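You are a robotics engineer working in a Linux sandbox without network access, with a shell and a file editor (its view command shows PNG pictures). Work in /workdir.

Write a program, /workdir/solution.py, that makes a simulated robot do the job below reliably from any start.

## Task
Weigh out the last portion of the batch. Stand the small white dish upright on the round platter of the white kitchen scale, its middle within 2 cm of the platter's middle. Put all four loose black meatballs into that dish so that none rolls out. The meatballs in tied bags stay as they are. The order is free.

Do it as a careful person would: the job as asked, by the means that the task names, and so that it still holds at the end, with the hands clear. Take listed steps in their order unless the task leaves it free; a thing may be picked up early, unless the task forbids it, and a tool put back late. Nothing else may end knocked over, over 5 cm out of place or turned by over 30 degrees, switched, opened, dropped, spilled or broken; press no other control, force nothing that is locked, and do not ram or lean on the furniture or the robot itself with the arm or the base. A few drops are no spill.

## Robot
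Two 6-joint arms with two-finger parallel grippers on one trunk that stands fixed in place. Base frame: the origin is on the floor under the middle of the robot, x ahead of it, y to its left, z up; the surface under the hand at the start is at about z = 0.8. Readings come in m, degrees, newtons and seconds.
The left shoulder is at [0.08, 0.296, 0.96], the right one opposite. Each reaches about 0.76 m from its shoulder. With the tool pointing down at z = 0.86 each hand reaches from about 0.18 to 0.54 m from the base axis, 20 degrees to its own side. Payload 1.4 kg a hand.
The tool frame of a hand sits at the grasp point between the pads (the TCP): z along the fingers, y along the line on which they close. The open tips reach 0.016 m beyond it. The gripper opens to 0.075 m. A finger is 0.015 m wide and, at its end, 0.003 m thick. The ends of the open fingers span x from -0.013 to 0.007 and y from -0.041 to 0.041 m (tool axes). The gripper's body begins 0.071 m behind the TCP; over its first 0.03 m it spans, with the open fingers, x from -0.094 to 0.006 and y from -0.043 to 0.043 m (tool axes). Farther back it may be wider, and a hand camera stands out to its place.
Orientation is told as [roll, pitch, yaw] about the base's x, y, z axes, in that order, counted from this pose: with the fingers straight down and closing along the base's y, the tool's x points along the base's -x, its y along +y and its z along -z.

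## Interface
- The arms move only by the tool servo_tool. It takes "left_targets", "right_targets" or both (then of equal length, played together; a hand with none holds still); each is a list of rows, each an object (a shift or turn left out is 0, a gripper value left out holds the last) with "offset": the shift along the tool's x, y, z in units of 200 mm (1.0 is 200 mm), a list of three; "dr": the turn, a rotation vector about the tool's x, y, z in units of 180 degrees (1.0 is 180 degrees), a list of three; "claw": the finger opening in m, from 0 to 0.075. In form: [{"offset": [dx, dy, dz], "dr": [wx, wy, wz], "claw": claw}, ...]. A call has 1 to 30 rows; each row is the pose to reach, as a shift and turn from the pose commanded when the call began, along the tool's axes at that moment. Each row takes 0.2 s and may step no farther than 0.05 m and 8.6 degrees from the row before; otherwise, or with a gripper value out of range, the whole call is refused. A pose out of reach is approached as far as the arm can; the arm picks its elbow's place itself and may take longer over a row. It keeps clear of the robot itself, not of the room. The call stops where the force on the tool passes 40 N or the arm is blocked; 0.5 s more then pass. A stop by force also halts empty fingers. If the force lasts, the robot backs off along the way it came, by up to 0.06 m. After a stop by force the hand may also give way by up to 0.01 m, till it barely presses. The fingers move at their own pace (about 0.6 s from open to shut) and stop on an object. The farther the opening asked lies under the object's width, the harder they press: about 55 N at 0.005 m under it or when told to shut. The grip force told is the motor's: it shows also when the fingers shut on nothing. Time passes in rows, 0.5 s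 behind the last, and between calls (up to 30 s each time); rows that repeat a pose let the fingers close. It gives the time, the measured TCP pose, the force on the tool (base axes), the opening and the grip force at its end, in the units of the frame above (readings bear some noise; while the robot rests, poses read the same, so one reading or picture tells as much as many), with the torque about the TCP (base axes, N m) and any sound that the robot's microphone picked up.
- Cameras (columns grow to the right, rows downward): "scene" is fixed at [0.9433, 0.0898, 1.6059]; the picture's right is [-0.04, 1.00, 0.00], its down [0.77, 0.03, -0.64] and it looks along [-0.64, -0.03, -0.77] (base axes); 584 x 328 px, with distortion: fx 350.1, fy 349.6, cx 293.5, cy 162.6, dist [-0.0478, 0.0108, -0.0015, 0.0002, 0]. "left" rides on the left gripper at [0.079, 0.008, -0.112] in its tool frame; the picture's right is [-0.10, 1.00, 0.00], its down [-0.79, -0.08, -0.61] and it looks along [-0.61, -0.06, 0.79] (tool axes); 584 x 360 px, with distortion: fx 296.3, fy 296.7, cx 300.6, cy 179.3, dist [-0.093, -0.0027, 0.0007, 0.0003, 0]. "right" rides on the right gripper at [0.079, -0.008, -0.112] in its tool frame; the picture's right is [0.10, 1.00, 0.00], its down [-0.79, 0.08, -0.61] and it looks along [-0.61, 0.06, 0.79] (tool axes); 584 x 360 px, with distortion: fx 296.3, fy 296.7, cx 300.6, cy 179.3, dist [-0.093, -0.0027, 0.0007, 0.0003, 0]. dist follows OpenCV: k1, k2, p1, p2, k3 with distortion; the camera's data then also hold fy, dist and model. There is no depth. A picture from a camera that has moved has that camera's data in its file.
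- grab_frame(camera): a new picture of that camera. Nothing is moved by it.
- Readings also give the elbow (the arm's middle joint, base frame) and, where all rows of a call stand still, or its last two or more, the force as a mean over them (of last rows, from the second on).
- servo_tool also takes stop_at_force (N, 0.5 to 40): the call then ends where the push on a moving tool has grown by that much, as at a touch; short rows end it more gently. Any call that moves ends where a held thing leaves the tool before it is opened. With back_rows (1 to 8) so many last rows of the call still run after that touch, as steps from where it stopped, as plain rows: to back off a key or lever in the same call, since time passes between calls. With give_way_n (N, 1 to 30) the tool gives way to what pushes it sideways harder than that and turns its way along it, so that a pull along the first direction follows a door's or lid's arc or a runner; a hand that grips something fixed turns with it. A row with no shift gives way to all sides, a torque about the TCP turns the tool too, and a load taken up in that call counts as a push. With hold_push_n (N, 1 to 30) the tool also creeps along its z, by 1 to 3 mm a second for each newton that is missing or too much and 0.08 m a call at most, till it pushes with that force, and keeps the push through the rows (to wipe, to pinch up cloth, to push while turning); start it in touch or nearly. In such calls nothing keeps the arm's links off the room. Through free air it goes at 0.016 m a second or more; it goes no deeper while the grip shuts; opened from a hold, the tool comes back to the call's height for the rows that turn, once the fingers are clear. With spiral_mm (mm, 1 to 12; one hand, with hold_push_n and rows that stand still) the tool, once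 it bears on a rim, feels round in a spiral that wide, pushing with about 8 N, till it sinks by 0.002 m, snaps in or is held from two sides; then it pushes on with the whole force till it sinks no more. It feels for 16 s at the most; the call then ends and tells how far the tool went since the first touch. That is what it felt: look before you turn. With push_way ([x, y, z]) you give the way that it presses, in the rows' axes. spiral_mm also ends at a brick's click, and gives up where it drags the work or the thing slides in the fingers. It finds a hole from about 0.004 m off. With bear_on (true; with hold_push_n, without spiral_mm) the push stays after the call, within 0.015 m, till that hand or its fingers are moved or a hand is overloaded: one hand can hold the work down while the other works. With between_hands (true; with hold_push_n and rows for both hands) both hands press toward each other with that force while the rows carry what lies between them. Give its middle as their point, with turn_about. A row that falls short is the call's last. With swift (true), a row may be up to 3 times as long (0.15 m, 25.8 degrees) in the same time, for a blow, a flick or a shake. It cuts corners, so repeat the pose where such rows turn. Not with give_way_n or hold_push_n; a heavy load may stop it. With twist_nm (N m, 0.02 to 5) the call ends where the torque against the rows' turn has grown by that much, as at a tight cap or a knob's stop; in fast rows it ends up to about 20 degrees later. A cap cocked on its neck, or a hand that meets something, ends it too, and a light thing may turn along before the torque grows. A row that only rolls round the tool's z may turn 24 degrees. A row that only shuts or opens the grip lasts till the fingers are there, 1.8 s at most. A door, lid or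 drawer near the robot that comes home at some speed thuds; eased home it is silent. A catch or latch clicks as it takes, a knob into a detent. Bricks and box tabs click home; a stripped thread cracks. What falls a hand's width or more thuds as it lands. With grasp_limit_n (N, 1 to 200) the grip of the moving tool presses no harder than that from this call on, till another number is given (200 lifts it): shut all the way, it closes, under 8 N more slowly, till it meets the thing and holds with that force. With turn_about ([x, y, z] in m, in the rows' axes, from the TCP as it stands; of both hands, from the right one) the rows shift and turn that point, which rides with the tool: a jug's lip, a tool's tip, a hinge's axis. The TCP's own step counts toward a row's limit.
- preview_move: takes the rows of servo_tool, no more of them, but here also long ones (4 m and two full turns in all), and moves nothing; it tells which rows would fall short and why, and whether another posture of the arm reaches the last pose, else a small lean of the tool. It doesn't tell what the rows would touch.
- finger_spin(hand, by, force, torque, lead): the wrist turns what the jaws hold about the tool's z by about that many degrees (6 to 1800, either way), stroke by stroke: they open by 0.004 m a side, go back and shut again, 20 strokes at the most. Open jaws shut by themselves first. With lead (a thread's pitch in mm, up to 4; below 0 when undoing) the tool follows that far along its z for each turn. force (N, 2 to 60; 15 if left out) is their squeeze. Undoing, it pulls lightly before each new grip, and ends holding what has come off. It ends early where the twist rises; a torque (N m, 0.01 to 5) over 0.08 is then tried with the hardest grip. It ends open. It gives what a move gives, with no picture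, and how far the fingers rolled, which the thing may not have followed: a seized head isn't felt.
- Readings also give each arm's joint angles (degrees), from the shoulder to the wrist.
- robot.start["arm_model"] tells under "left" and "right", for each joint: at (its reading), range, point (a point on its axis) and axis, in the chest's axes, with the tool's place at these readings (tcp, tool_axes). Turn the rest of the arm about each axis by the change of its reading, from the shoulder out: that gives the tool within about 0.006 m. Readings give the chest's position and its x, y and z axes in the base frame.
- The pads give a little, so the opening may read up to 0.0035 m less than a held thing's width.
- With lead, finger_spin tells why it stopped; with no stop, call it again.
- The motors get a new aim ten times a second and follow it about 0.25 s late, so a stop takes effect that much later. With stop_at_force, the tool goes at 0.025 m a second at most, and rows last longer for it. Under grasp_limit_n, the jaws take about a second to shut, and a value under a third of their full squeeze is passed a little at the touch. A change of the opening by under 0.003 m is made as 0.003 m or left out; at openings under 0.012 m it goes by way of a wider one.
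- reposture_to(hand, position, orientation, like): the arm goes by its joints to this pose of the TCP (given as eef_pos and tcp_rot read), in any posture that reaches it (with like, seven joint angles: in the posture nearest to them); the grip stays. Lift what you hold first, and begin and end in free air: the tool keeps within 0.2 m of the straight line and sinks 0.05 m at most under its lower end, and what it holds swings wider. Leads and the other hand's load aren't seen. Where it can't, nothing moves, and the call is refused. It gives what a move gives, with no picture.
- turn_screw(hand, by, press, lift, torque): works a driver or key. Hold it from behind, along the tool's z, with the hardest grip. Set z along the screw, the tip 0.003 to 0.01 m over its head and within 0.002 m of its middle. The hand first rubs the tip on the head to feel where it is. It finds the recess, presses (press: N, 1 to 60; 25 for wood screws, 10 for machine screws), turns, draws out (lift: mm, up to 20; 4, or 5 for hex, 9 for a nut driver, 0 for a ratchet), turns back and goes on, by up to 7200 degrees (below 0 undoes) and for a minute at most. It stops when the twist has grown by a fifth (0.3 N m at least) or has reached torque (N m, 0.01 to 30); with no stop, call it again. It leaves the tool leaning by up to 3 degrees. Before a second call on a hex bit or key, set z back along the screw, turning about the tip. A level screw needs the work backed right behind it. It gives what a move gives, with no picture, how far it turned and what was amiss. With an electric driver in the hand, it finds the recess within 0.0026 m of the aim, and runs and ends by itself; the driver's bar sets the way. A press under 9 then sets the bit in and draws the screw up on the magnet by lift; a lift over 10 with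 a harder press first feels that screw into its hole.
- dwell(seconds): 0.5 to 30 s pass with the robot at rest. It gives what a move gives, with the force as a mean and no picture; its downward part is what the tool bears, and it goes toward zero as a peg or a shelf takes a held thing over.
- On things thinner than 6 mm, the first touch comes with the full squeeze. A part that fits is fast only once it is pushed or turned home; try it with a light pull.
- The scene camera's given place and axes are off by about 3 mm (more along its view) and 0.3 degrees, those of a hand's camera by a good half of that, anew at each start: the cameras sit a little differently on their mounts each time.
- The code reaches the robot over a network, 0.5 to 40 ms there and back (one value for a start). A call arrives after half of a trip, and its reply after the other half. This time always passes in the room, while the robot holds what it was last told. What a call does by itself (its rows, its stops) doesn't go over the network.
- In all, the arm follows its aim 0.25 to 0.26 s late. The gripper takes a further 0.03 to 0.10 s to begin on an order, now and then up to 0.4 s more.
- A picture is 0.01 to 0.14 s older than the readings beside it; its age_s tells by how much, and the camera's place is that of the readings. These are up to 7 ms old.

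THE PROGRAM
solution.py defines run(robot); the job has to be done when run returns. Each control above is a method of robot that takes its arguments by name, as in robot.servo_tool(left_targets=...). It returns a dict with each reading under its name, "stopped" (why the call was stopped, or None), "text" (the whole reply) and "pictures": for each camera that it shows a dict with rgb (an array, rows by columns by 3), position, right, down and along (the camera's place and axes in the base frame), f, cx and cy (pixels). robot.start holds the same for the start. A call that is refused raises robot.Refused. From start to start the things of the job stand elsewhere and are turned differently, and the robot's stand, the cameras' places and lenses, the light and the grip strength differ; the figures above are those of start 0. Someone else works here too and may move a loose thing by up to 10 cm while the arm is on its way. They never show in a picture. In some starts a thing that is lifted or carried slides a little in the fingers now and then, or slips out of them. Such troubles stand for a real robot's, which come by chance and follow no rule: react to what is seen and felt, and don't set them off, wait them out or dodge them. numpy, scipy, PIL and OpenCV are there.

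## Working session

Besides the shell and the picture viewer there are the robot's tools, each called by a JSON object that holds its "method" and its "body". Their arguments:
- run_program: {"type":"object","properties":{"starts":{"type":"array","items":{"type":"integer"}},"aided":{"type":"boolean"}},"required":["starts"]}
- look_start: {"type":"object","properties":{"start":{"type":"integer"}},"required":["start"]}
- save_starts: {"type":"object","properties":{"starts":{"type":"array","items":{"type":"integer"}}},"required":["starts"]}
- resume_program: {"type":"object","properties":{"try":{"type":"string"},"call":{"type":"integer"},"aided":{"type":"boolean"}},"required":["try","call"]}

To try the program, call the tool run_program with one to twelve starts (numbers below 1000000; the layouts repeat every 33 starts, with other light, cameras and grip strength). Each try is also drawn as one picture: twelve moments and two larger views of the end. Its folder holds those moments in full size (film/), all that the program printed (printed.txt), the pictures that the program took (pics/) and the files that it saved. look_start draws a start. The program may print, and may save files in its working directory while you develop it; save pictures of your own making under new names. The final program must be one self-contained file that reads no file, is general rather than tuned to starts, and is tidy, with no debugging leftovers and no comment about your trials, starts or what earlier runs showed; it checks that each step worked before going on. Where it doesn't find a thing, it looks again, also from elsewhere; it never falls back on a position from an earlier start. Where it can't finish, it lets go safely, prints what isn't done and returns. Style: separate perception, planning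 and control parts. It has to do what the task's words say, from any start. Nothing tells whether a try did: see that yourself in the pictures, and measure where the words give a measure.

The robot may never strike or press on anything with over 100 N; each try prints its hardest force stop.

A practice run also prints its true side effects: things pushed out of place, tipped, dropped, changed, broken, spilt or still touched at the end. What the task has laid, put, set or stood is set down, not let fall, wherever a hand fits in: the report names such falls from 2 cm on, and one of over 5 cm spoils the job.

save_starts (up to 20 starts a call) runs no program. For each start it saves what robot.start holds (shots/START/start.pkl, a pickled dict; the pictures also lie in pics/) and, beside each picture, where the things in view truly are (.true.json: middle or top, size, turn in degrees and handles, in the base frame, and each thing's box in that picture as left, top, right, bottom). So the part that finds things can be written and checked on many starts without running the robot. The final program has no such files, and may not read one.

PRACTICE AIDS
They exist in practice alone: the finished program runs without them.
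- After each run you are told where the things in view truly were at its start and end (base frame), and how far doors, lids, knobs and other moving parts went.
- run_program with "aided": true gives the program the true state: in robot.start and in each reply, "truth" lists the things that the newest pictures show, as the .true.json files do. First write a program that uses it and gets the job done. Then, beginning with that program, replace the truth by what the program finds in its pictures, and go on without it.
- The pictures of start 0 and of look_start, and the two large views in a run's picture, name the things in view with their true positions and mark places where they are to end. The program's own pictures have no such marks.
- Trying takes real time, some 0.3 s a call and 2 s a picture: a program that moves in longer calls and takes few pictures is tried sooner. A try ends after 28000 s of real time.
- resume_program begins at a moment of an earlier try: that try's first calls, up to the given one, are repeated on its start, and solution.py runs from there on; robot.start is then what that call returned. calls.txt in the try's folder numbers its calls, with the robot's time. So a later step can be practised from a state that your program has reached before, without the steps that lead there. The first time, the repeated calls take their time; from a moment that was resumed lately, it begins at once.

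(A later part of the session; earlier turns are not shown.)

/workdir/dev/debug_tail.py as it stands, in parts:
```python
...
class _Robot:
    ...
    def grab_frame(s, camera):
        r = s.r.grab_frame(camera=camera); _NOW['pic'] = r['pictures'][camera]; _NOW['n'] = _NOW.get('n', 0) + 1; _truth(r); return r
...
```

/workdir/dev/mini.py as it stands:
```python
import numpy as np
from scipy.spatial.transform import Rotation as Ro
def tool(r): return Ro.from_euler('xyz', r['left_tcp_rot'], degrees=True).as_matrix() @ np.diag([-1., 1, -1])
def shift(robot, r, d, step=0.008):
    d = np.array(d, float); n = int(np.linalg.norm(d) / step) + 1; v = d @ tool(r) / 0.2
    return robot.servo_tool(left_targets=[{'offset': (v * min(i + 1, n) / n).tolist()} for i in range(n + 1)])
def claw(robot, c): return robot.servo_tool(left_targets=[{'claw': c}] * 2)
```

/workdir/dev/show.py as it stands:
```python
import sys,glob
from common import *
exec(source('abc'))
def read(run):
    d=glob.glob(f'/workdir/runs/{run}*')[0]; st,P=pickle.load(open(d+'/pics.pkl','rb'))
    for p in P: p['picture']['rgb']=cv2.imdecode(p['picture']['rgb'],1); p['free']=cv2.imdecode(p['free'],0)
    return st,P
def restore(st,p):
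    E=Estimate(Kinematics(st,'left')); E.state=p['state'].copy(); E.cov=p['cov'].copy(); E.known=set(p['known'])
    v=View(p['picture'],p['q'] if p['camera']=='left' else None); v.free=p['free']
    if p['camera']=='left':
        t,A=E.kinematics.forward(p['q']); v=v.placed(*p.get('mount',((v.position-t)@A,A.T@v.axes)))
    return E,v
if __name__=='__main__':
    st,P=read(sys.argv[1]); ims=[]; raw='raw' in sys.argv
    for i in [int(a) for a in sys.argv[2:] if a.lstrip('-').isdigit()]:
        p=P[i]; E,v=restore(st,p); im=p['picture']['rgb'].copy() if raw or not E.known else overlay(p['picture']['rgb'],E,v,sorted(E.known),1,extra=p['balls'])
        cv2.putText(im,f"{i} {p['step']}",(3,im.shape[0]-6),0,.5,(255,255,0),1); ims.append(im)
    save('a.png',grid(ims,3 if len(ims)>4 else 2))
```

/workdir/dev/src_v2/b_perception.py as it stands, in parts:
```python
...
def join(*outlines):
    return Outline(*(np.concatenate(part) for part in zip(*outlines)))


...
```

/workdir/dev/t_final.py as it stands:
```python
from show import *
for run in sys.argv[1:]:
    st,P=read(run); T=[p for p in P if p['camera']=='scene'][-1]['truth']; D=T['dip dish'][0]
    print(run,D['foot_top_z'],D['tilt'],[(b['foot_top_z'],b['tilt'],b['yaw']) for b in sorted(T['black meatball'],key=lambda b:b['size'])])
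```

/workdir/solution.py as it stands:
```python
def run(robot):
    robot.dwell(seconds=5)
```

```bash
cd /workdir; sed -n 61,72p runs/010_start7/dbg.txt | cut -c1-170; grep -n "==\|claw\|LANDED\|spot\|move" runs/010_start0/dbg.txt | tail -12 | cut -c1-170;  tail -3 runs/010_start0/calls.txt; cd dev; python3 t_final.py 010_start0 010_start7 010_start25 010_start3 010_start8 010_start12; cat t_disp.py
```

```text
  55.9   plan serve_ball at [464.7 -83.6 838. ] off [13.  -4.7 33.8] tilt 30 lean 0 open 30 room 5.2 q [44. 54. 52. 43. 97. 15.]
  62.7   move left [458.4 -80.6 925.3] miss [-1.9  0.5 -4.3] F [2.1, -1.8, -1.0] open 0.0221 sag [-0.1 -0.3 -0.1 -0.3  0.  -0.1]
  62.7 LOOK #10 left arm [ 0.7  1.3 -2. ] 0.3deg d[0.8, -1.0, 0.1] d0.90 
  64.9   move left [470.  -88.3 899.5] miss [-0.4  0.6  2.1] F [-5.5, 4.8, -0.4] open 0.0221 sag [-0.1 -0.2  0.1 -0.7  0.1  0.1]
  64.9 LOOK #11 left arm [-1.2 -1.4  0. ] 0.1deg d[0.3, 0.0, 0.1] d0.98 
  66.6   move left [477.5 -91.7 879.5] miss [-0.  -1.3  1.3] F [-4.6, 5.4, -0.9] open 0.0221 sag [-0.2  0.  -0.2 -0.3  0.  -0.2]
  67.7   move left [478.9 -91.4 879. ] miss [ 0.8 -0.6  2.9] F [3.8, -3.9, 0.4] open 0.0221 sag [-0.2  0.1  0.3 -0.6 -0.  -0. ]
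  68.7   move left [477.4 -89.9 872.1] miss [-0.7  0.8 -4. ] F [5.1, -5.2, -0.2] open 0.0221 sag [-0.2 -0.3  0.3 -0.6 -0.  -0. ]
  68.7   LANDED [-0.8  0.9 -4. ] ang 0.7 F [5.1, -5.2, -0.2]
  69.6   claw 0.030 -> 0.0301 grip 0.0
  71.8   move left [467.3 -84.8 917.6] miss [ 1.5 -0.8 -1.2] F [-4.6, 5.7, -3.3] open 0.0301 sag [-0.1 -0.3 -0.   0.1 -0.1 -0. ]
  71.8 == survey call 47
159: 182.6 == serve_ball call 105
160: 182.6   spot [-12.1  16.   32.9] held [ 1.5 -0.   9. ]
162: 188.2   move left [476.5 -46.4 929.7] miss [-0.4  1.3 -1.1] F [5.8, -3.6, -0.8] open 0.0192 sag [ 0.2 -0.1  0.3 -0.7  0.5  0.2]
164: 190.4   move left [489.6 -62.8 903.9] miss [-1.1  0.8 -1.8] F [-2.9, 3.8, 0.1] open 0.0192 sag [ 0.   0.  -0.4 -0.2 -0.1  0.1]
166: 192.0   move left [497.  -70.  886.6] miss [-0.6  0.9 -0.3] F [-3.5, 4.3, -0.4] open 0.0192 sag [ 0.1  0.1 -0.5 -0.4 -0.1  0.2]
167: 193.0   move left [498.9 -72.6 884.5] miss [ 0.4 -1.1 -0.4] F [-4.1, 4.5, 0.0] open 0.0192 sag [-0.  -0.1 -0.3 -0.3 -0.2  0.1]
168: 193.0   LANDED [ 0.4 -1.1 -0.4] ang 1.6 F [-4.1, 4.5, 0.0]
169: 194.1   claw 0.027 -> 0.0271 grip 0.0
170: 196.2   move left [484.8 -57.8 926.7] miss [ 3.1 -0.6  2.6] F [3.4, -2.9, -0.2] open 0.0271 sag [ 0.3 -0.2  0.2 -0.   0.1  0.2]
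171: 196.2 == survey call 113
172: 199.0   move left [ 363.8  144.7 1026.5] miss [-0.6 -0.2  1.5] F [-2.5, 1.5, -4.6] open 0.0271 sag [ 0.   0.2  0.1 -0.1  0.2  0.1]
173: 200.2   claw 0.075 -> 0.0750 grip 0.1
115 200.2 s servo_tool
116 200.2 s grab_frame
117 200.3 s grab_frame
010_start0 [0.838, 0.868] 0 [([0.846, 0.873], 2, -70.0), ([0.835, 0.88], 55, 81.0), ([0.839, 0.878], 42, -74.0), ([0.839, 0.879], 39, 46.0)]
010_start7 [0.838, 0.868] 0 [([0.846, 0.872], 0, -78.0), ([0.836, 0.881], 50, 100.0), ([0.837, 0.881], 45, 155.0), ([0.838, 0.88], 40, -115.0)]
010_start25 [0.838, 0.868] 0 [([0.84, 0.88], 34, -157.0), ([0.846, 0.872], 0, -171.0), ([0.837, 0.881], 45, -156.0), ([0.846, 0.872], 0, -48.0)]
010_start3 [0.838, 0.868] 0 [([0.846, 0.872], 0, -64.0), ([0.837, 0.881], 43, 160.0), ([0.846, 0.872], 0, 174.0), ([0.837, 0.882], 42, 44.0)]
010_start8 [0.838, 0.868] 0 [([0.838, 0.88], 48, -65.0), ([0.841, 0.879], 22, 139.0), ([0.846, 0.872], 0, 167.0), ([0.846, 0.872], 0, -95.0)]
010_start12 [0.838, 0.868] 0 [([0.846, 0.873], 1, -74.0), ([0.846, 0.872], 0, 108.0), ([0.841, 0.878], 27, 165.0), ([0.844, 0.875], 9, -128.0)]
from show import *
np.set_printoptions(precision=0,suppress=True,linewidth=200)
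for run in sys.argv[1:]:
    st,P=read(run); prev=None; out=[]
    for p in P:
        if p['camera']!='scene' or p['step']!='survey' or 'dip dish' not in p['truth']: continue
        T=p['truth']; D=T['dip dish'][0]; B=[b for b in T['black meatball'] if np.linalg.norm(np.subtract(b['centre'],D['centre']))<.04]
        if prev and prev[1] and len(B)>len(prev[1]):
            s='dish %.0f/%+.0fdeg:'%(np.linalg.norm(np.subtract(D['centre'],prev[0]['centre']))*1e3,D['yaw']-prev[0]['yaw'])
            for a in prev[1]:
                for b in B:
                    if a['size']==b['size']: s+=' %.0f(y%+.0f t%+.0f)'%(np.linalg.norm(np.subtract(a['centre'],b['centre']))*1e3,b['yaw']-a['yaw'],b['tilt']-a['tilt'])
            out.append(s)
        prev=D,B
    print(run,' | '.join(out)); print('     final',[(tuple(int(x*1e3) for x in b['size']),b['tilt'],round(np.linalg.norm(np.subtract(b['centre'],D['centre'])[:2])*1e3,1)) for b in B])
```

```bash
cd /workdir; cp dev/mini.py solution.py; cat >> solution.py <<'E'
def goto(robot, r, p):
    for k in range(2): r = shift(robot, r, np.array(p) / 1000 - r['left_eef_pos'], 0.006)
    return r
def run(robot):
    r = robot.dwell(seconds=3); L = np.array((477.4,-89.9,872.1))
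    r = claw(robot, 0.034)
    r = goto(robot, r, L + (-3,2,10)); r = goto(robot, r, L + (0,0,-4))
    r = robot.servo_tool(left_targets=[{'claw': 0.0}] * 2, grasp_limit_n=5); print(r['left_opening'])
    r = goto(robot, r, L + (-10,5,60)); print(r['left_opening'])
    r = goto(robot, r, L + (-30,140,60)); r = goto(robot, r, L + (-30,140,-50)); r = claw(robot, 0.04); r = shift(robot, r, (0,0,0.1))
E
```

```text
(no output)
```

{"method": "resume_program", "body": {"try": "010_start7", "call": 47}}

```text
start 7: the program ran to its end; ended at 104 s after 15 calls; force stops 0; side effects: none; picture: runs/025_start7/film.png
truly, at the start (base frame, m): dip dish middle [0.35, 0.117, 0.815], turned -142.0 degrees; scale platter middle [0.465, -0.08, 0.834], turned -90.0 degrees; black meatball middle [0.546, 0.17, 0.814], turned -14.0 degrees; black meatball middle [0.575, 0.115, 0.814], turned -173.0 degrees; black meatball middle [0.539, 0.229, 0.814], turned 145.0 degrees; black meatball middle [0.588, 0.226, 0.815], turned -56.0 degrees; power key middle [0.349, -0.092, 0.828], slid to -0.0 (shut 0.0, open 0.001); tare key middle [0.349, -0.114, 0.828], slid to -0.0 (shut 0.0, open 0.001); light key middle [0.349, -0.136, 0.828], slid to -0.0 (shut 0.0, open 0.001); kitchen scale middle [0.43, -0.08, 0.816], turned -90.0 degrees; steel tray middle [0.659, 0.18, 0.825], turned -93.0 degrees
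truly, at the end (base frame, m): dip dish middle [0.466, -0.083, 0.853], turned -96.0 degrees; scale platter middle [0.465, -0.08, 0.834], turned -90.0 degrees; black meatball middle [0.546, 0.17, 0.814], turned -14.0 degrees; black meatball middle [0.574, 0.115, 0.814], turned -173.0 degrees; black meatball middle [0.539, 0.229, 0.814], turned 145.0 degrees; black meatball middle [0.455, 0.05, 0.813], turned -85.0 degrees; kitchen scale middle [0.43, -0.08, 0.816], turned -90.0 degrees; power key middle [0.349, -0.092, 0.828], slid to -0.0 (shut 0.0, open 0.001); tare key middle [0.349, -0.114, 0.828], slid to -0.0 (shut 0.0, open 0.001); light key middle [0.349, -0.136, 0.828], slid to -0.0 (shut 0.0, open 0.001); steel tray middle [0.659, 0.18, 0.824], turned -93.0 degrees; open plastic bag middle [0.703, -0.13, 0.833]; zip bag of flour middle [0.543, -0.53, 0.828], turned -76.0 degrees; zip bag of flour middle [0.551, -0.536, 0.82], turned -83.0 degrees; zip bag of flour middle [0.559, -0.542, 0.812], turned -93.0 degrees; zip bag of flour middle [0.567, -0.546, 0.804], turned -86.0 degrees
truly, parts that move: power key slides from 0 (shut) to 1 (open) mm: -0 at the start, -0 to -0 on the way, -0 at the end; tare key slides from 0 (shut) to 1 (open) mm: -0 at the start, -0 to -0 on the way, -0 at the end; light key slides from 0 (shut) to 1 (open) mm: -0 at the start, -0 to -0 on the way, -0 at the end
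0.0233
0.0233
```

```bash
cd /workdir; cp dev/mini.py solution.py; cat >> solution.py <<'E'
def goto(robot, r, p):
    for k in range(2): r = shift(robot, r, np.array(p) / 1000 - r['left_eef_pos'], 0.004)
    return r
def balls(robot):
    T = robot.grab_frame(camera='scene')['truth']
    print([(t['size'], t['centre'], t['tilt'], t['yaw']) for t in sorted(T, key=lambda t: t.get('size', [0])) if t['name'] in ('black meatball', 'dip dish')])
def run(robot):
    r = robot.dwell(seconds=3); L = np.array((498.9,-72.6,884.5))
    r = claw(robot, 0.0)
    balls(robot)
    for d in ((14,-14,20), (16,-16,-10), (22,-10,-10), (10,-22,-10), (16,-16,-10), (10,-10,40), (-30,40,80)):
        r = goto(robot, r, L + d); print(np.array(r['left_eef_pos']) * 1000 - L)
    balls(robot)
E
```

```text
(no output)
```

{"method": "resume_program", "body": {"try": "010_start0", "call": 113, "aided": true}}

```text
start 0: the program ran to its end; ended at 230 s after 18 calls; force stops 0; side effects: none; picture: runs/026_start0/film.png
truly, at the start (base frame, m): dip dish middle [0.359, 0.149, 0.815], turned -91.0 degrees; scale platter middle [0.515, -0.08, 0.834], turned -90.0 degrees; black meatball middle [0.596, 0.17, 0.814], turned -14.0 degrees; black meatball middle [0.625, 0.115, 0.814], turned -173.0 degrees; black meatball middle [0.589, 0.229, 0.814], turned 145.0 degrees; black meatball middle [0.638, 0.226, 0.815], turned -56.0 degrees; light key middle [0.399, -0.136, 0.828], slid to -0.0 (shut 0.0, open 0.001); tare key middle [0.399, -0.114, 0.828], slid to -0.0 (shut 0.0, open 0.001); power key middle [0.399, -0.092, 0.828], slid to -0.0 (shut 0.0, open 0.001); kitchen scale middle [0.48, -0.08, 0.816], turned -90.0 degrees; zip bag of flour middle [0.593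, -0.53, 0.828], turned -76.0 degrees; zip bag of flour middle [0.601, -0.536, 0.82], turned -83.0 degrees; tied meatball bag middle [0.712, -0.267, 0.839], turned -90.0 degrees; zip bag of flour middle [0.609, -0.542, 0.812], turned -93.0 degrees; zip bag of flour middle [0.617, -0.546, 0.804], turned -86.0 degrees; pack of plastic bags middle [0.719, -0.413, 0.811], turned -92.0 degrees
truly, at the end (base frame, m): dip dish middle [0.511, -0.081, 0.853], turned 163.0 degrees; scale platter middle [0.515, -0.08, 0.834], turned -90.0 degrees; black meatball middle [0.526, -0.07, 0.859], turned 40.0 degrees; black meatball middle [0.497, -0.095, 0.859], turned -76.0 degrees; black meatball middle [0.495, -0.069, 0.858], turned 74.0 degrees; black meatball middle [0.526, -0.096, 0.859], turned -70.0 degrees; kitchen scale middle [0.48, -0.08, 0.816], turned -90.0 degrees; power key middle [0.399, -0.092, 0.828], slid to -0.0 (shut 0.0, open 0.001); tare key middle [0.399, -0.114, 0.828], slid to -0.0 (shut 0.0, open 0.001); light key middle [0.399, -0.136, 0.828], slid to -0.0 (shut 0.0, open 0.001); open plastic bag middle [0.753, -0.13, 0.833]; steel tray middle [0.709, 0.18, 0.824], turned -93.0 degrees; tied meatball bag middle [0.712, -0.267, 0.839], turned -90.0 degrees; zip bag of flour middle [0.593, -0.53, 0.828], turned -76.0 degrees; zip bag of flour middle [0.601, -0.536, 0.82], turned -83.0 degrees; zip bag of flour middle [0.609, -0.542, 0.812], turned -93.0 degrees
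truly, parts that move: light key slides from 0 (shut) to 1 (open) mm: -0 at the start, -0 to -0 on the way, -0 at the end; tare key slides from 0 (shut) to 1 (open) mm: -0 at the start, -0 to -0 on the way, -0 at the end; power key slides from 0 (shut) to 1 (open) mm: -0 at the start, -0 to -0 on the way, -0 at the end
[([0.027, 0.025, 0.026], [0.533, -0.1, 0.859], 2, -70.0), ([0.028, 0.024, 0.026], [0.501, -0.072, 0.858], 55, 81.0), ([0.029, 0.023, 0.026], [0.503, -0.099, 0.859], 42, -74.0), ([0.029, 0.026, 0.026], [0.529, -0.075, 0.859], 39, 46.0), ([0.085, 0.083, 0.03], [0.517, -0.085, 0.853], 0, 166.0)]
[ 13.9 -14.5  22.6]
[ 21.2 -21.6  -5.1]
[ 21.5 -12.9 -11.4]
[ 13.  -17.8 -10.3]
[ 13.2 -16.9 -10.5]
[ 10.6 -11.3  51.3]
[-29.4  40.1  78.8]
[([0.027, 0.025, 0.026], [0.526, -0.096, 0.859], 0, -70.0), ([0.028, 0.024, 0.026], [0.495, -0.069, 0.858], 58, 74.0), ([0.029, 0.023, 0.026], [0.497, -0.095, 0.859], 42, -76.0), ([0.029, 0.026, 0.026], [0.526, -0.07, 0.859], 39, 40.0), ([0.085, 0.083, 0.03], [0.511, -0.081, 0.853], 0, 163.0)]
```

```bash
cd /workdir; cp dev/mini.py solution.py; cat >> solution.py <<'E'
def goto(robot, r, p):
    for k in range(2): r = shift(robot, r, np.array(p) / 1000 - r['left_eef_pos'], 0.006)
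    return r
def balls(robot):
    T = robot.grab_frame(camera='scene')['truth']
    print([(t['size'], t['centre'], t['tilt'], t['yaw']) for t in sorted(T, key=lambda t: t.get('size', [0])) if t['name'] in ('black meatball', 'dip dish')])
def run(robot):
    r = robot.dwell(seconds=3)
    L = np.array((498.9,-72.6,884.5)) if r['left_eef_pos'][0] > 0.46 else np.array((447,-76,884.6))
    r = claw(robot, 0.033)
    r = goto(robot, r, L + (-3,3,10)); r = goto(robot, r, L + (1,0,-13))
    r = robot.servo_tool(left_targets=[{'claw': 0.0}] * 2, grasp_limit_n=5); print(r['left_opening'])
    r = goto(robot, r, L + (-10,5,50)); print(r['left_opening'])
    r = goto(robot, r, L + (-50,130,50)); r = goto(robot, r, L + (-50,130,-60)); r = claw(robot, 0.04); r = shift(robot, r, (0,0,0.1))
    balls(robot)
E
```

```text
(no output)
```

{"method": "resume_program", "body": {"try": "010_start7", "call": 114, "aided": true}}

```text
start 7: the program ran to its end; ended at 220 s after 16 calls; force stops 0; side effects: none; picture: runs/027_start7/film.png
truly, at the start (base frame, m): dip dish middle [0.35, 0.117, 0.815], turned -142.0 degrees; scale platter middle [0.465, -0.08, 0.834], turned -90.0 degrees; black meatball middle [0.546, 0.17, 0.814], turned -14.0 degrees; black meatball middle [0.575, 0.115, 0.814], turned -173.0 degrees; black meatball middle [0.539, 0.229, 0.814], turned 145.0 degrees; black meatball middle [0.588, 0.226, 0.815], turned -56.0 degrees; power key middle [0.349, -0.092, 0.828], slid to -0.0 (shut 0.0, open 0.001); tare key middle [0.349, -0.114, 0.828], slid to -0.0 (shut 0.0, open 0.001); light key middle [0.349, -0.136, 0.828], slid to -0.0 (shut 0.0, open 0.001); kitchen scale middle [0.43, -0.08, 0.816], turned -90.0 degrees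; steel tray middle [0.659, 0.18, 0.825], turned -93.0 degrees
truly, at the end (base frame, m): dip dish middle [0.462, -0.072, 0.853], turned -98.0 degrees; scale platter middle [0.466, -0.081, 0.834], turned -90.0 degrees; black meatball middle [0.47, -0.056, 0.858], turned -114.0 degrees; black meatball middle [0.456, -0.087, 0.859], turned 153.0 degrees; black meatball middle [0.391, 0.052, 0.812], turned 80.0 degrees; black meatball middle [0.48, -0.084, 0.859], turned -75.0 degrees; kitchen scale middle [0.43, -0.08, 0.816], turned -90.0 degrees; power key middle [0.349, -0.092, 0.828], slid to -0.0 (shut 0.0, open 0.001); tare key middle [0.349, -0.114, 0.828], slid to -0.0 (shut 0.0, open 0.001); light key middle [0.349, -0.136, 0.828], slid to -0.0 (shut 0.0, open 0.001); steel tray middle [0.659, 0.18, 0.824], turned -93.0 degrees; zip bag of flour middle [0.543, -0.53, 0.828], turned -76.0 degrees; zip bag of flour middle [0.551, -0.536, 0.82], turned -83.0 degrees; open plastic bag middle [0.703, -0.13, 0.833]; zip bag of flour middle [0.559, -0.542, 0.812], turned -93.0 degrees; zip bag of flour middle [0.567, -0.546, 0.804], turned -86.0 degrees
truly, parts that move: power key slides from 0 (shut) to 1 (open) mm: -0 at the start, -0 to -0 on the way, -0 at the end; tare key slides from 0 (shut) to 1 (open) mm: -0 at the start, -0 to -0 on the way, -0 at the end; light key slides from 0 (shut) to 1 (open) mm: -0 at the start, -0 to -0 on the way, -0 at the end
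0.0194
0.0192
[([0.027, 0.025, 0.026], [0.48, -0.084, 0.859], 2, -75.0), ([0.028, 0.024, 0.026], [0.391, 0.052, 0.812], 86, 80.0), ([0.029, 0.023, 0.026], [0.456, -0.087, 0.859], 45, 153.0), ([0.029, 0.026, 0.026], [0.47, -0.056, 0.858], 62, -114.0), ([0.085, 0.083, 0.03], [0.462, -0.072, 0.853], 0, -98.0)]
```

```bash
cd /workdir/dev; cat > t_hist.py <<'E'
from show import *
for run in sys.argv[1:]:
    st,P=read(run); print(run)
    for p in P:
        if p['camera']!='scene' or p['step']!='survey' or 'dip dish' not in p['truth']: continue
        T=p['truth']; D=T['dip dish'][0]; B=[b for b in T['black meatball'] if np.linalg.norm(np.subtract(b['centre'],D['centre']))<.04]
        if not B: continue
        c,s=np.cos(np.radians(D['yaw'])),np.sin(np.radians(D['yaw'])); row={}
        for b in B:
            d=np.subtract(b['centre'],D['centre'])*1e3; l=(c*d[0]+s*d[1],-s*d[0]+c*d[1])
            row[tuple(b['size'])]='(%+3.0f %+3.0f %+2.0f r%4.1f t%2d y%+4.0f)'%(l[0],l[1],d[2],np.hypot(*l),b['tilt'],(b['yaw']-D['yaw']+180)%360-180)
        print('  dish %+4.0f'%D['yaw'],' '.join(row.get(k,' '*28) for k in [(0.027,0.025,0.026),(0.028,0.024,0.026),(0.029,0.023,0.026),(0.029,0.026,0.026)]))
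E
python3 t_hist.py 010_start7 010_start25 010_start0 010_start3 010_start8 010_start12 008_start1 008_start2 008_start0 008_start3 008_start5 008_start8
```

```text
010_start7
  dish  -94 ( +6 +20 +6 r21.2 t 0 y  +9)                                                                                       
  dish  -94 ( +6 +20 +6 r21.2 t 0 y  +9)                              (+13  -7 +6 r14.4 t45 y-109)                             
  dish  -94 (+10 +19 +7 r21.1 t 1 y +22)                              (+13  -7 +6 r14.4 t45 y-109) (-16  +6 +6 r17.5 t40 y -16)
  dish  -99 (+11 +19 +6 r22.0 t 0 y +21) ( -8 -19 +5 r21.1 t50 y-161) (+15  -7 +6 r16.6 t45 y-106) (-16  +7 +6 r17.5 t40 y -16)
010_start25
  dish +152                                                           (-13  +2 +6 r12.8 t45 y +46)                             
  dish +152                                                           (-13  +2 +6 r12.8 t45 y +46) (+19  -2 +6 r19.4 t 0 y+160)
  dish +152                              ( -8 -19 +6 r20.6 t 0 y +37) (-14  +4 +6 r14.1 t41 y +43) (+19  -2 +6 r19.4 t 0 y+160)
  dish +152 ( -3 +22 +7 r22.5 t34 y +51) ( -8 -19 +6 r20.6 t 0 y +37) (-21  +0 +6 r20.6 t45 y +52) (+18  -3 +6 r18.6 t 0 y+160)
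010_start0
  dish +166 (-19 +11 +6 r21.9 t 2 y+125)                                                                                       
  dish +165 (-18 +11 +6 r21.2 t 4 y+126)                                                           ( -9 -12 +6 r15.0 t39 y-121)
  dish +166 (-19 +11 +6 r21.9 t 2 y+124)                              (+10 +16 +6 r19.1 t42 y+117) ( -9 -13 +6 r15.6 t39 y-120)
  dish +166 (-19 +11 +6 r21.9 t 2 y+124) (+19  -9 +5 r20.6 t55 y -85) (+10 +17 +6 r19.8 t42 y+120) ( -9 -13 +6 r15.6 t39 y-120)
010_start3
  dish +127 (-18 -12 +6 r21.2 t 0 y+167)                                                                                       
  dish +128 (-18 -12 +6 r22.1 t 0 y+168)                                                           (-14 +12 +7 r19.0 t42 y -85)
  dish +128 (-18 -12 +6 r22.1 t 0 y+168)                              (+13 -15 +6 r19.4 t 0 y +46) (-14 +12 +7 r19.0 t42 y -85)
  dish +128 (-18 -12 +6 r22.1 t 0 y+168)                              (+13 -15 +6 r19.4 t 0 y +46) (-14 +12 +7 r19.0 t42 y -85)
  dish +128 (-18 -12 +6 r22.1 t 0 y+168)                              (+13 -15 +6 r19.4 t 0 y +46) (-14 +12 +7 r19.0 t42 y -85)
  dish +128 (-18 -12 +6 r22.1 t 0 y+168) (+15  +9 +6 r17.1 t43 y +32) (+13 -15 +6 r19.4 t 0 y +46) (-14 +12 +7 r19.0 t42 y -84)
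010_start8
  dish  +60 ( +5 -14 +6 r15.3 t47 y-116)                                                                                       
  dish  +60 (+12 -17 +6 r21.1 t47 y-128)                                                           (-12  -8 +6 r15.0 t 0 y-155)
  dish  +60 (+12 -17 +6 r21.1 t47 y-128)                              ( +8 +14 +6 r16.1 t 0 y+107) (-12  -8 +6 r15.0 t 0 y-155)
  dish  +60 (+13 -18 +6 r22.1 t48 y-125) (-17 +15 +7 r22.1 t22 y +79) ( +9 +14 +6 r17.0 t 0 y+107) (-12 -11 +6 r16.3 t 0 y-155)
010_start12
  dish  -96 (+12 +17 +6 r21.3 t 5 y +23)                                                                                       
  dish  -96 (+12 +17 +6 r21.3 t 4 y +23)                              (-14 +16 +7 r20.8 t28 y-101)                             
  dish  -94 (+11 +19 +6 r21.6 t 1 y +20)                              (-14 +16 +7 r21.4 t27 y-101) (+18  -7 +7 r18.8 t12 y -36)
  dish  -94 (+11 +19 +6 r21.6 t 1 y +20) ( -7 -13 +6 r14.4 t 0 y-158) (-14 +16 +7 r21.4 t27 y-101) (+18  -6 +7 r19.3 t 9 y -34)
008_start1
  dish +172 (-20  +7 +6 r21.5 t 0 y+105)                                                                                       
  dish +171 (-19  +7 +6 r20.6 t 0 y+106)                              (+18  -3 +6 r18.0 t 0 y +68)                             
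  dish +170 ( -7 +19 +6 r20.4 t 0 y +90)                              (+19  -2 +6 r18.7 t 0 y +68) ( -3 -17 +6 r17.1 t36 y-166)
  dish +170 (-12 +17 +6 r21.0 t 0 y +97) (+12 +18 +6 r21.9 t76 y -44) (+18  -7 +6 r19.7 t 0 y +74) ( -4 -17 +6 r17.5 t34 y-171)
008_start2
  dish +136 (-21  -7 +6 r21.9 t 1 y+148)                                                                                       
  dish +136 (-21  -7 +6 r21.9 t 1 y+148)                                                           (+11  +5 +6 r12.6 t 0 y-163)
  dish +136 (-21  -7 +6 r21.9 t 0 y+147)                              ( +3 -21 +6 r20.8 t 3 y +32) ( +9  +9 +6 r13.0 t 0 y-165)
  dish +135 (-22  -5 +6 r22.5 t 3 y+142) (+21  -4 +6 r20.8 t40 y +27) ( -3 -21 +6 r21.4 t 1 y +34) ( +7 +17 +6 r18.4 t 0 y-164)
008_start0
  dish  -32                                                                                        (+15  +4 +6 r15.8 t39 y  +3)
  dish  -32                                                                                        (+15  +4 +6 r15.8 t39 y  +3)
  dish  -32                                                                                        (+15  +4 +6 r15.8 t39 y  +3)
  dish  -32                                                                                        (+15  +4 +6 r15.8 t39 y  +3)
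  dish  -32                                                                                        (+15  +4 +6 r15.8 t39 y  +3)
  dish  -32                                                                                        (+15  +4 +6 r15.8 t39 y  +3)
  dish  -32                                                                                        (+15  +4 +6 r15.8 t39 y  +3)
  dish  -33                                                           (-17  -4 +6 r17.1 t 0 y -90) (+16  +3 +6 r16.2 t39 y  +4)
  dish  -33                                                           (-17  -4 +6 r17.1 t 0 y -90) (+16  +3 +6 r16.2 t39 y  +4)
  dish  -36                              ( +5 -16 +5 r17.1 t58 y+115) (-18  -4 +6 r18.4 t 0 y -91) (+14 +13 +6 r19.1 t39 y  -9)
  dish  -36                              ( +5 -16 +5 r17.1 t58 y+115) (-18  -4 +6 r18.4 t 0 y -91) (+14 +13 +6 r19.1 t39 y  -9)
008_start3
  dish +137 ( -4 -21 +5 r21.4 t114 y -28)                                                                                       
  dish +137 ( -4 -21 +5 r21.4 t114 y -28)                                                           (-16  +3 +6 r16.4 t39 y+178)
  dish +136 ( -4 -20 +5 r20.8 t114 y -34)                              (+16  +1 +6 r15.6 t 0 y +67) (-15  +2 +6 r15.0 t39 y-180)
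008_start5
  dish  -89 ( -3 -16 +6 r16.3 t 0 y +34)                                                                                       
  dish  -89 ( -3 -16 +6 r16.3 t 0 y +34)                              ( +9 +19 +6 r21.0 t 1 y -32)                             
  dish  -89 ( -3 -16 +6 r16.3 t 0 y +34)                              (+10 +19 +6 r21.5 t 2 y -31) (-14 +14 +6 r19.8 t 3 y +75)
  dish  -89 (-10 -17 +6 r19.7 t 0 y +41) (+13  -6 +5 r14.3 t54 y+128) (+10 +19 +6 r21.5 t 2 y -31) (-14 +14 +6 r19.8 t 4 y +74)
008_start8
  dish -149 ( -3 +19 +4 r19.2 t131 y +24)                                                                                       
  dish -146 ( -2 +20 +4 r19.8 t131 y +23)                                                           ( +0 -19 +6 r19.4 t 0 y +92)
  dish -114 ( -3 +21 +4 r20.9 t123 y +23)                              (+13  +0 +6 r13.0 t 0 y  -3) (-16 -14 +6 r20.9 t 0 y+117)
  dish -118 ( -3 +21 +4 r21.2 t122 y +24)                              (+13  -0 +6 r12.5 t 0 y  -3) (-14 -13 +6 r19.6 t 0 y+115)
  dish -118 ( -2 +21 +4 r21.5 t120 y +24)                              (+13  +0 +6 r13.4 t 0 y  -3) ( -9 -17 +6 r19.4 t39 y+112)
  dish -117 ( -2 +21 +4 r21.5 t119 y +24)                              (+13  +0 +6 r13.4 t 0 y  -3) ( -8 -18 +6 r19.2 t40 y+111)
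  dish -117 ( -2 +21 +4 r21.5 t119 y +23)                              (+13  +1 +6 r13.0 t 0 y  -3) ( -8 -18 +6 r19.2 t40 y+112)
  dish -116 ( -2 +21 +4 r21.2 t119 y +23)                              (+14  +1 +6 r13.9 t 0 y  -2) ( -6 -19 +6 r19.8 t40 y+112)
  dish -118 ( -2 +21 +4 r21.5 t120 y +23)                              (+14  -1 +6 r13.9 t 0 y  +0) ( -7 -19 +6 r19.8 t40 y+118)
  dish -103 (-16 +11 +5 r19.1 t127 y +58)                              (+12 -16 +6 r19.7 t46 y -33) (-15 -14 +6 r20.6 t 0 y+141)
  dish -103 (-16 +11 +5 r19.1 t127 y +58)                              (+12 -16 +6 r19.7 t46 y -33) (-15 -14 +6 r20.6 t 0 y+141)
```

```bash
cd /workdir; cp dev/mini.py solution.py; cat >> dev/mini.py <<'E'
def goto(robot, r, p, step=0.006):
    for k in range(2): r = shift(robot, r, np.array(p) / 1000 - r['left_eef_pos'], step)
    return r
def balls(robot):
    T = robot.grab_frame(camera='scene')['truth']; D = [t for t in T if t['name'] == 'dip dish'][0]
    c, s = np.cos(np.radians(D['yaw'])), np.sin(np.radians(D['yaw'])); out = 'dish %s %+.0f ' % (D['centre'][:2], D['yaw'])
    for b in sorted([t for t in T if t['name'] == 'black meatball'], key=lambda t: t['size']):
        d = np.subtract(b['centre'], D['centre']) * 1e3; l = (c * d[0] + s * d[1], -s * d[0] + c * d[1])
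        out += '(%+3.0f %+3.0f %+2.0f r%4.1f t%2d y%+4.0f)' % (l[0], l[1], d[2], np.hypot(*l), b['tilt'], (b['yaw'] - D['yaw'] + 180) % 360 - 180)
    print(out)
E
cp dev/mini.py solution.py; cat >> solution.py <<'E'
def run(robot):
    r = robot.dwell(seconds=10); r = shift(robot, r, (-0.06, 0.1, 0.06)); balls(robot)
E
```

```text
(no output)
```

{"method": "resume_program", "body": {"try": "020_start7", "call": 112, "aided": true}}

```text
start 7: the program ran to its end; ended at 198 s after 3 calls; force stops 0; side effects: none; picture: runs/028_start7/film.png
truly, at the start (base frame, m): dip dish middle [0.35, 0.117, 0.815], turned -142.0 degrees; scale platter middle [0.465, -0.08, 0.834], turned -90.0 degrees; black meatball middle [0.546, 0.17, 0.814], turned -14.0 degrees; black meatball middle [0.575, 0.115, 0.814], turned -173.0 degrees; black meatball middle [0.539, 0.229, 0.814], turned 145.0 degrees; black meatball middle [0.588, 0.226, 0.815], turned -56.0 degrees; power key middle [0.349, -0.092, 0.828], slid to -0.0 (shut 0.0, open 0.001); tare key middle [0.349, -0.114, 0.828], slid to -0.0 (shut 0.0, open 0.001); light key middle [0.349, -0.136, 0.828], slid to -0.0 (shut 0.0, open 0.001); kitchen scale middle [0.43, -0.08, 0.816], turned -90.0 degrees; steel tray middle [0.659, 0.18, 0.825], turned -93.0 degrees
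truly, at the end (base frame, m): dip dish middle [0.465, -0.083, 0.853], turned -94.0 degrees; scale platter middle [0.465, -0.08, 0.834], turned -90.0 degrees; black meatball middle [0.474, -0.066, 0.859], turned -108.0 degrees; black meatball middle [0.457, -0.096, 0.859], turned 161.0 degrees; black meatball middle [0.448, -0.073, 0.858], turned 72.0 degrees; black meatball middle [0.483, -0.094, 0.859], turned -72.0 degrees; power key middle [0.349, -0.092, 0.828], slid to -0.0 (shut 0.0, open 0.001); kitchen scale middle [0.43, -0.08, 0.816], turned -90.0 degrees; tare key middle [0.349, -0.114, 0.828], slid to -0.0 (shut 0.0, open 0.001); light key middle [0.349, -0.136, 0.828], slid to -0.0 (shut 0.0, open 0.001); zip bag of flour middle [0.543, -0.53, 0.828], turned -76.0 degrees; zip bag of flour middle [0.551, -0.536, 0.82], turned -83.0 degrees; steel tray middle [0.659, 0.18, 0.824], turned -93.0 degrees; zip bag of flour middle [0.559, -0.542, 0.812], turned -93.0 degrees; open plastic bag middle [0.703, -0.13, 0.833]; pack of plastic bags middle [0.669, -0.413, 0.811], turned -92.0 degrees
truly, parts that move: power key slides from 0 (shut) to 1 (open) mm: -0 at the start, -0 to -0 on the way, -0 at the end; tare key slides from 0 (shut) to 1 (open) mm: -0 at the start, -0 to -0 on the way, -0 at the end; light key slides from 0 (shut) to 1 (open) mm: -0 at the start, -0 to -0 on the way, -0 at the end
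dish [0.465, -0.083] -94 (+10 +19 +6 r21.1 t 0 y +22)( -9 -18 +5 r19.7 t58 y+166)(+14  -7 +6 r15.3 t45 y-105)(-18  +8 +6 r19.2 t40 y -14)
```

```bash
cd /workdir; sed -n 94,106p runs/010_start7/dbg.txt | cut -c1-150; cp dev/mini.py solution.py; cat >> solution.py <<'E'
def run(robot):
    r = claw(robot, 0.0); L = np.array(LANDED)
    for d in ((-4, 24, 30), (0, 22, 0), (0, 12, 0), (0, 4, 0), (0, 15, 0), (0, 18, 40), (-50, 100, 100)):
        r = goto(robot, r, L + d, 0.004); print(np.array(r['left_eef_pos']) * 1000 - L)
    balls(robot)
E
grep -B1 "106.2   LANDED" runs/010_start7/dbg.txt | head -1 | sed 's/.*left \[\([^]]*\)\] miss.*/\1/' | awk '{print "LANDED=("$1","$2","$3")"}' >> solution.py; tail -1 solution.py
```

```text
  95.6   spot [ -7.7 -18.5  27. ] held [-1.5 -0.   9. ]
  95.6   plan serve_ball at [466.2 -84.1 838.2] off [ -6.2 -12.7  33.9] tilt 32 lean 12 open 32 room 5.3 q [ 41.  57.  46.  58.  63. -75.]
  99.9   move left [459.1 -79.2 931.8] miss [-1.7  0.8  0.2] F [-8.5, 5.6, -3.8] open 0.0236 sag [-0.1  0.3 -0.3 -0.3 -0.2  0.2]
  99.9 LOOK #16 left arm [ 0.6  0.9 -0.1] 0.4deg d[-2.7, 0.5, 0.0] d0.95 s0.84 
 102.3   move left [454.7 -92.5 892.7] miss [-1.  -0.1 -5.1] F [2.3, -0.9, 1.7] open 0.0236 sag [-0.1  0.2 -1.3  0.7 -0.1 -0.3]
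 102.3 LOOK #17 left arm [ 0.5 -0.3  1.6] 0.3deg d[-0.0, -0.2, 0.0] d0.90 s0.87 
 103.9   move left [455.2 -98.8 880.6] miss [1.1 0.2 3.5] F [-1.1, 1.7, 1.6] open 0.0236 sag [-0.1  0.6 -1.4  0.8 -0.1 -0.3]
 105.3   move left [ 454.  -100.7  879.1] miss [-0. -1.  4.] F [3.6, -1.6, 0.2] open 0.0236 sag [-0.1  0.5 -0.4 -0.   0.1 -0.2]
 106.2   move left [456.2 -98.8 876.7] miss [2.2 0.9 1.7] F [3.8, -3.2, 0.9] open 0.0236 sag [ 0.   0.3  0.4 -0.6 -0.3 -0.1]
 106.2   LANDED [2.1 0.9 1.7] ang 0.9 F [3.8, -3.2, 0.9]
 107.8   claw 0.032 -> 0.0317 grip 0.0
 109.7   move left [455.3 -85.9 911.9] miss [-1.  -1.1 -5.6] F [0.3, -1.2, -1.1] open 0.0317 sag [-0.1 -0.  -0.4  0.1 -0.   0. ]
 109.7 == survey call 70
LANDED=(456.2,-98.8,876.7)
```

{"method": "resume_program", "body": {"try": "010_start7", "call": 70, "aided": true}}

```text
start 7: the program ran to its end; ended at 140 s after 16 calls; force stops 0; side effects: none; picture: runs/029_start7/film.png
truly, at the start (base frame, m): dip dish middle [0.35, 0.117, 0.815], turned -142.0 degrees; scale platter middle [0.465, -0.08, 0.834], turned -90.0 degrees; black meatball middle [0.546, 0.17, 0.814], turned -14.0 degrees; black meatball middle [0.575, 0.115, 0.814], turned -173.0 degrees; black meatball middle [0.539, 0.229, 0.814], turned 145.0 degrees; black meatball middle [0.588, 0.226, 0.815], turned -56.0 degrees; power key middle [0.349, -0.092, 0.828], slid to -0.0 (shut 0.0, open 0.001); tare key middle [0.349, -0.114, 0.828], slid to -0.0 (shut 0.0, open 0.001); light key middle [0.349, -0.136, 0.828], slid to -0.0 (shut 0.0, open 0.001); kitchen scale middle [0.43, -0.08, 0.816], turned -90.0 degrees; steel tray middle [0.659, 0.18, 0.825], turned -93.0 degrees
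truly, at the end (base frame, m): dip dish middle [0.459, -0.093, 0.853], turned -95.0 degrees; scale platter middle [0.465, -0.081, 0.834], turned -90.0 degrees; black meatball middle [0.546, 0.17, 0.814], turned -14.0 degrees; black meatball middle [0.451, -0.107, 0.859], turned 154.0 degrees; black meatball middle [0.539, 0.229, 0.814], turned 145.0 degrees; black meatball middle [0.479, -0.101, 0.86], turned -85.0 degrees; kitchen scale middle [0.43, -0.08, 0.816], turned -90.0 degrees; power key middle [0.349, -0.092, 0.828], slid to -0.0 (shut 0.0, open 0.001); tare key middle [0.349, -0.114, 0.828], slid to -0.0 (shut 0.0, open 0.001); light key middle [0.349, -0.136, 0.828], slid to -0.0 (shut 0.0, open 0.001); steel tray middle [0.659, 0.18, 0.824], turned -93.0 degrees; zip bag of flour middle [0.543, -0.53, 0.828], turned -76.0 degrees; zip bag of flour middle [0.551, -0.536, 0.82], turned -83.0 degrees; open plastic bag middle [0.703, -0.13, 0.833]; zip bag of flour middle [0.559, -0.542, 0.812], turned -93.0 degrees; zip bag of flour middle [0.567, -0.546, 0.804], turned -86.0 degrees
truly, parts that move: power key slides from 0 (shut) to 1 (open) mm: -0 at the start, -0 to -0 on the way, -0 at the end; tare key slides from 0 (shut) to 1 (open) mm: -0 at the start, -0 to -0 on the way, -0 at the end; light key slides from 0 (shut) to 1 (open) mm: -0 at the start, -0 to -0 on the way, -0 at the end
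[-4.2 23.5 29.8]
[ 6.2 18.9  5. ]
[3.  8.7 3.6]
[1.5 2.8 2.9]
[ -9.6  18.8 -11.3]
[-0.5 18.4 40.2]
[-49.9 101.7  99.5]
dish [0.459, -0.093] -95 ( +6 +21 +7 r21.5 t 0 y +10)(-328 +52 -39 r331.8 t 0 y-120)(+15  -7 +6 r16.1 t45 y-111)(-270 +64 -39 r277.0 t 0 y +81)
```

```bash
cd /workdir/dev; cat show.py | head -30; cat > t_box.py <<'E'
from show import *
import itertools
from scipy.spatial.transform import Rotation as Ro
C=np.array(list(itertools.product((-.5,.5),repeat=3)))
def cands(b):
    out=[]; t=np.radians(b['tilt']); s=np.array(b['size'])*1e3; ez=(b['foot_top_z'][1]-b['foot_top_z'][0])*1e3
    for az in np.radians(np.arange(0,180,3)):
        R0=Ro.from_rotvec(t*np.array([np.cos(az),np.sin(az),0])).as_matrix()
        y0=np.arctan2(R0[1,0],R0[0,0]); R=Ro.from_rotvec([0,0,np.radians(b['yaw'])-y0]).as_matrix()@R0
        e=np.abs(R[2])@s
        if abs(e-ez)<1.1:
            d=np.degrees(np.arctan2(R[1,2],R[0,2])); out.append((abs((d+45+90)%180-90),R))
    out.sort(key=lambda p:p[0]); return [R for d,R in out if d<out[0][0]+25] if b['tilt']>6 else [R for d,R in out]
def measure(T):
    D=T['dip dish'][0]; Rd=Ro.from_rotvec([0,0,np.radians(D['yaw'])]).as_matrix(); s=''
    for b in sorted(T['black meatball'],key=lambda b:b['size']):
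        d=np.subtract(b['centre'],D['centre'])*1e3
        if np.linalg.norm(d)>40: continue
        P=[((C*np.array(b['size'])*1e3)@R.T+d)@Rd for R in cands(b)]
        bx=[(np.abs(p[:,:2]).max(0)-[42.5,41.5]).max() for p in P]; rr=[np.linalg.norm(p[:,:2],axis=1).max() for p in P]
        s+=' | box %+.1f..%+.1f rad %.1f..%.1f'%(min(bx),max(bx),min(rr),max(rr)) if P else ' | ?'
    return s
if __name__=='__main__':
  for run in sys.argv[1:]:
    st,P=read(run); T=[p for p in P if p['camera']=='scene' and 'dip dish' in p['truth']][-1]['truth']; print('%-12s'%run,measure(T))
E
python3 t_box.py 010_start7 010_start25 010_start0 010_start3 010_start8 010_start12 008_start1 008_start2 008_start5 008_start3 008_start8
```

```text
import sys,glob
from common import *
exec(source('abc'))
def read(run):
    d=glob.glob(f'/workdir/runs/{run}*')[0]; st,P=pickle.load(open(d+'/pics.pkl','rb'))
    for p in P: p['picture']['rgb']=cv2.imdecode(p['picture']['rgb'],1); p['free']=cv2.imdecode(p['free'],0)
    return st,P
def restore(st,p):
    E=Estimate(Kinematics(st,'left')); E.state=p['state'].copy(); E.cov=p['cov'].copy(); E.known=set(p['known'])
    v=View(p['picture'],p['q'] if p['camera']=='left' else None); v.free=p['free']
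    if p['camera']=='left':
        t,A=E.kinematics.forward(p['q']); v=v.placed(*p.get('mount',((v.position-t)@A,A.T@v.axes)))
    return E,v
if __name__=='__main__':
    st,P=read(sys.argv[1]); ims=[]; raw='raw' in sys.argv
    for i in [int(a) for a in sys.argv[2:] if a.lstrip('-').isdigit()]:
        p=P[i]; E,v=restore(st,p); im=p['picture']['rgb'].copy() if raw or not E.known else overlay(p['picture']['rgb'],E,v,sorted(E.known),1,extra=p['balls'])
        cv2.putText(im,f"{i} {p['step']}",(3,im.shape[0]-6),0,.5,(255,255,0),1); ims.append(im)
    save('a.png',grid(ims,3 if len(ims)>4 else 2))
010_start7    | box -6.0..-6.0 rad 40.4..40.4 | box -1.6..-1.1 rad 42.9..43.0 | box -8.4..-7.2 rad 34.5..35.4 | box -7.2..-7.2 rad 36.7..37.1
010_start25   | box +1.0..+1.8 rad 43.4..44.1 | box -4.5..-4.5 rad 38.9..38.9 | box +0.3..+0.5 rad 42.8..43.0 | box -6.0..-6.0 rad 36.8..36.8
010_start0    | box -5.4..-5.0 rad 40.0..40.4 | box -5.6..-5.2 rad 41.8..42.0 | box -4.1..-1.9 rad 40.8..41.8 | box -7.7..-7.1 rad 35.6..36.2
010_start3    | box -8.3..-8.3 rad 40.5..40.5 | box -6.7..-6.1 rad 37.9..38.8 | box -8.2..-8.2 rad 34.9..34.9 | box -8.8..-6.9 rad 39.4..42.2
010_start8    | box -1.8..-1.5 rad 43.2..43.4 | box -8.0..-7.0 rad 40.3..43.6 | box -9.8..-9.8 rad 35.4..35.4 | box -11.5..-11.5 rad 34.8..34.8
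010_start12   | box -6.3..-6.1 rad 40.0..40.2 | box -12.6..-12.6 rad 32.9..32.9 | box -8.2..-4.6 rad 41.9..43.1 | box -4.2..-3.1 rad 38.3..39.4
008_start1    | box -9.4..-9.4 rad 39.1..39.1 | box -5.4..-0.6 rad 39.4..42.5 | box -9.0..-9.0 rad 35.0..35.0 | box -9.1..-4.4 rad 38.9..40.3
008_start2    | box -2.2..-1.6 rad 40.8..41.4 | box -0.6..-0.0 rad 43.2..43.3 | box -2.6..-2.4 rad 39.8..40.0 | box -8.0..-8.0 rad 37.7..37.7
008_start5    | box -6.4..-6.4 rad 37.2..37.2 | box -11.5..-7.8 rad 34.6..36.2 | box -5.2..-4.9 rad 36.5..36.8 | box -9.7..-8.9 rad 38.8..39.6
008_start3    | box -1.8..+1.2 rad 40.4..42.8 | box -10.7..-10.7 rad 33.4..33.4 | box -7.9..-7.3 rad 37.2..37.8
008_start8    | box -8.7..-5.1 rad 38.5..39.1 | box -7.6..-3.6 rad 39.3..41.6 | box -7.8..-7.8 rad 37.7..37.7
```

```bash
cd /workdir; cp dev/mini.py solution.py; cat >> solution.py <<'E'
def run(robot):
    r = robot.dwell(seconds=0.5)
    r = shift(robot, r, (0.0125, -0.015, -0.03)); r = shift(robot, r, (0, 0, -0.021)); r = claw(robot, 0.029); r = shift(robot, r, (-0.01, 0.01, 0.06))
    r = shift(robot, r, (-0.06, 0.1, 0.06)); balls(robot)
    print([t for t in robot.grab_frame(camera='scene')['truth'] if t['name'] == 'black meatball' and t['size'][1] == 0.024])
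E
```

```text
(no output)
```

{"method": "resume_program", "body": {"try": "010_start7", "call": 107, "aided": true}}

```text
start 7: the program ran to its end; ended at 188 s after 8 calls; force stops 0; side effects: none; picture: runs/030_start7/film.png
truly, at the start (base frame, m): dip dish middle [0.35, 0.117, 0.815], turned -142.0 degrees; scale platter middle [0.465, -0.08, 0.834], turned -90.0 degrees; black meatball middle [0.546, 0.17, 0.814], turned -14.0 degrees; black meatball middle [0.575, 0.115, 0.814], turned -173.0 degrees; black meatball middle [0.539, 0.229, 0.814], turned 145.0 degrees; black meatball middle [0.588, 0.226, 0.815], turned -56.0 degrees; power key middle [0.349, -0.092, 0.828], slid to -0.0 (shut 0.0, open 0.001); tare key middle [0.349, -0.114, 0.828], slid to -0.0 (shut 0.0, open 0.001); light key middle [0.349, -0.136, 0.828], slid to -0.0 (shut 0.0, open 0.001); kitchen scale middle [0.43, -0.08, 0.816], turned -90.0 degrees; steel tray middle [0.659, 0.18, 0.825], turned -93.0 degrees
truly, at the end (base frame, m): dip dish middle [0.465, -0.083, 0.853], turned -94.0 degrees; scale platter middle [0.465, -0.08, 0.834], turned -90.0 degrees; black meatball middle [0.472, -0.067, 0.859], turned -110.0 degrees; black meatball middle [0.457, -0.095, 0.859], turned 157.0 degrees; black meatball middle [0.447, -0.07, 0.86], turned 96.0 degrees; black meatball middle [0.483, -0.094, 0.86], turned -72.0 degrees; power key middle [0.349, -0.092, 0.828], slid to -0.0 (shut 0.0, open 0.001); kitchen scale middle [0.43, -0.08, 0.816], turned -90.0 degrees; tare key middle [0.349, -0.114, 0.828], slid to -0.0 (shut 0.0, open 0.001); light key middle [0.349, -0.136, 0.828], slid to -0.0 (shut 0.0, open 0.001); zip bag of flour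 middle [0.543, -0.53, 0.828], turned -76.0 degrees; zip bag of flour middle [0.551, -0.536, 0.82], turned -83.0 degrees; steel tray middle [0.659, 0.18, 0.824], turned -93.0 degrees; zip bag of flour middle [0.559, -0.542, 0.812], turned -93.0 degrees; open plastic bag middle [0.703, -0.13, 0.833]; pack of plastic bags middle [0.669, -0.413, 0.811], turned -92.0 degrees
truly, parts that move: power key slides from 0 (shut) to 1 (open) mm: -0 at the start, -0 to -0 on the way, -0 at the end; tare key slides from 0 (shut) to 1 (open) mm: -0 at the start, -0 to -0 on the way, -0 at the end; light key slides from 0 (shut) to 1 (open) mm: -0 at the start, -0 to -0 on the way, -0 at the end
dish [0.465, -0.083] -94 (+10 +19 +7 r21.1 t 1 y +22)(-12 -19 +7 r22.2 t32 y-170)(+13  -7 +6 r14.4 t45 y-109)(-16  +6 +6 r17.5 t40 y -16)
[{'name': 'black meatball', 'centre': [0.447, -0.07, 0.86], 'size': [0.028, 0.024, 0.026], 'yaw': 96.0, 'tilt': 32, 'foot_top_z': [0.839, 0.88]}]
```

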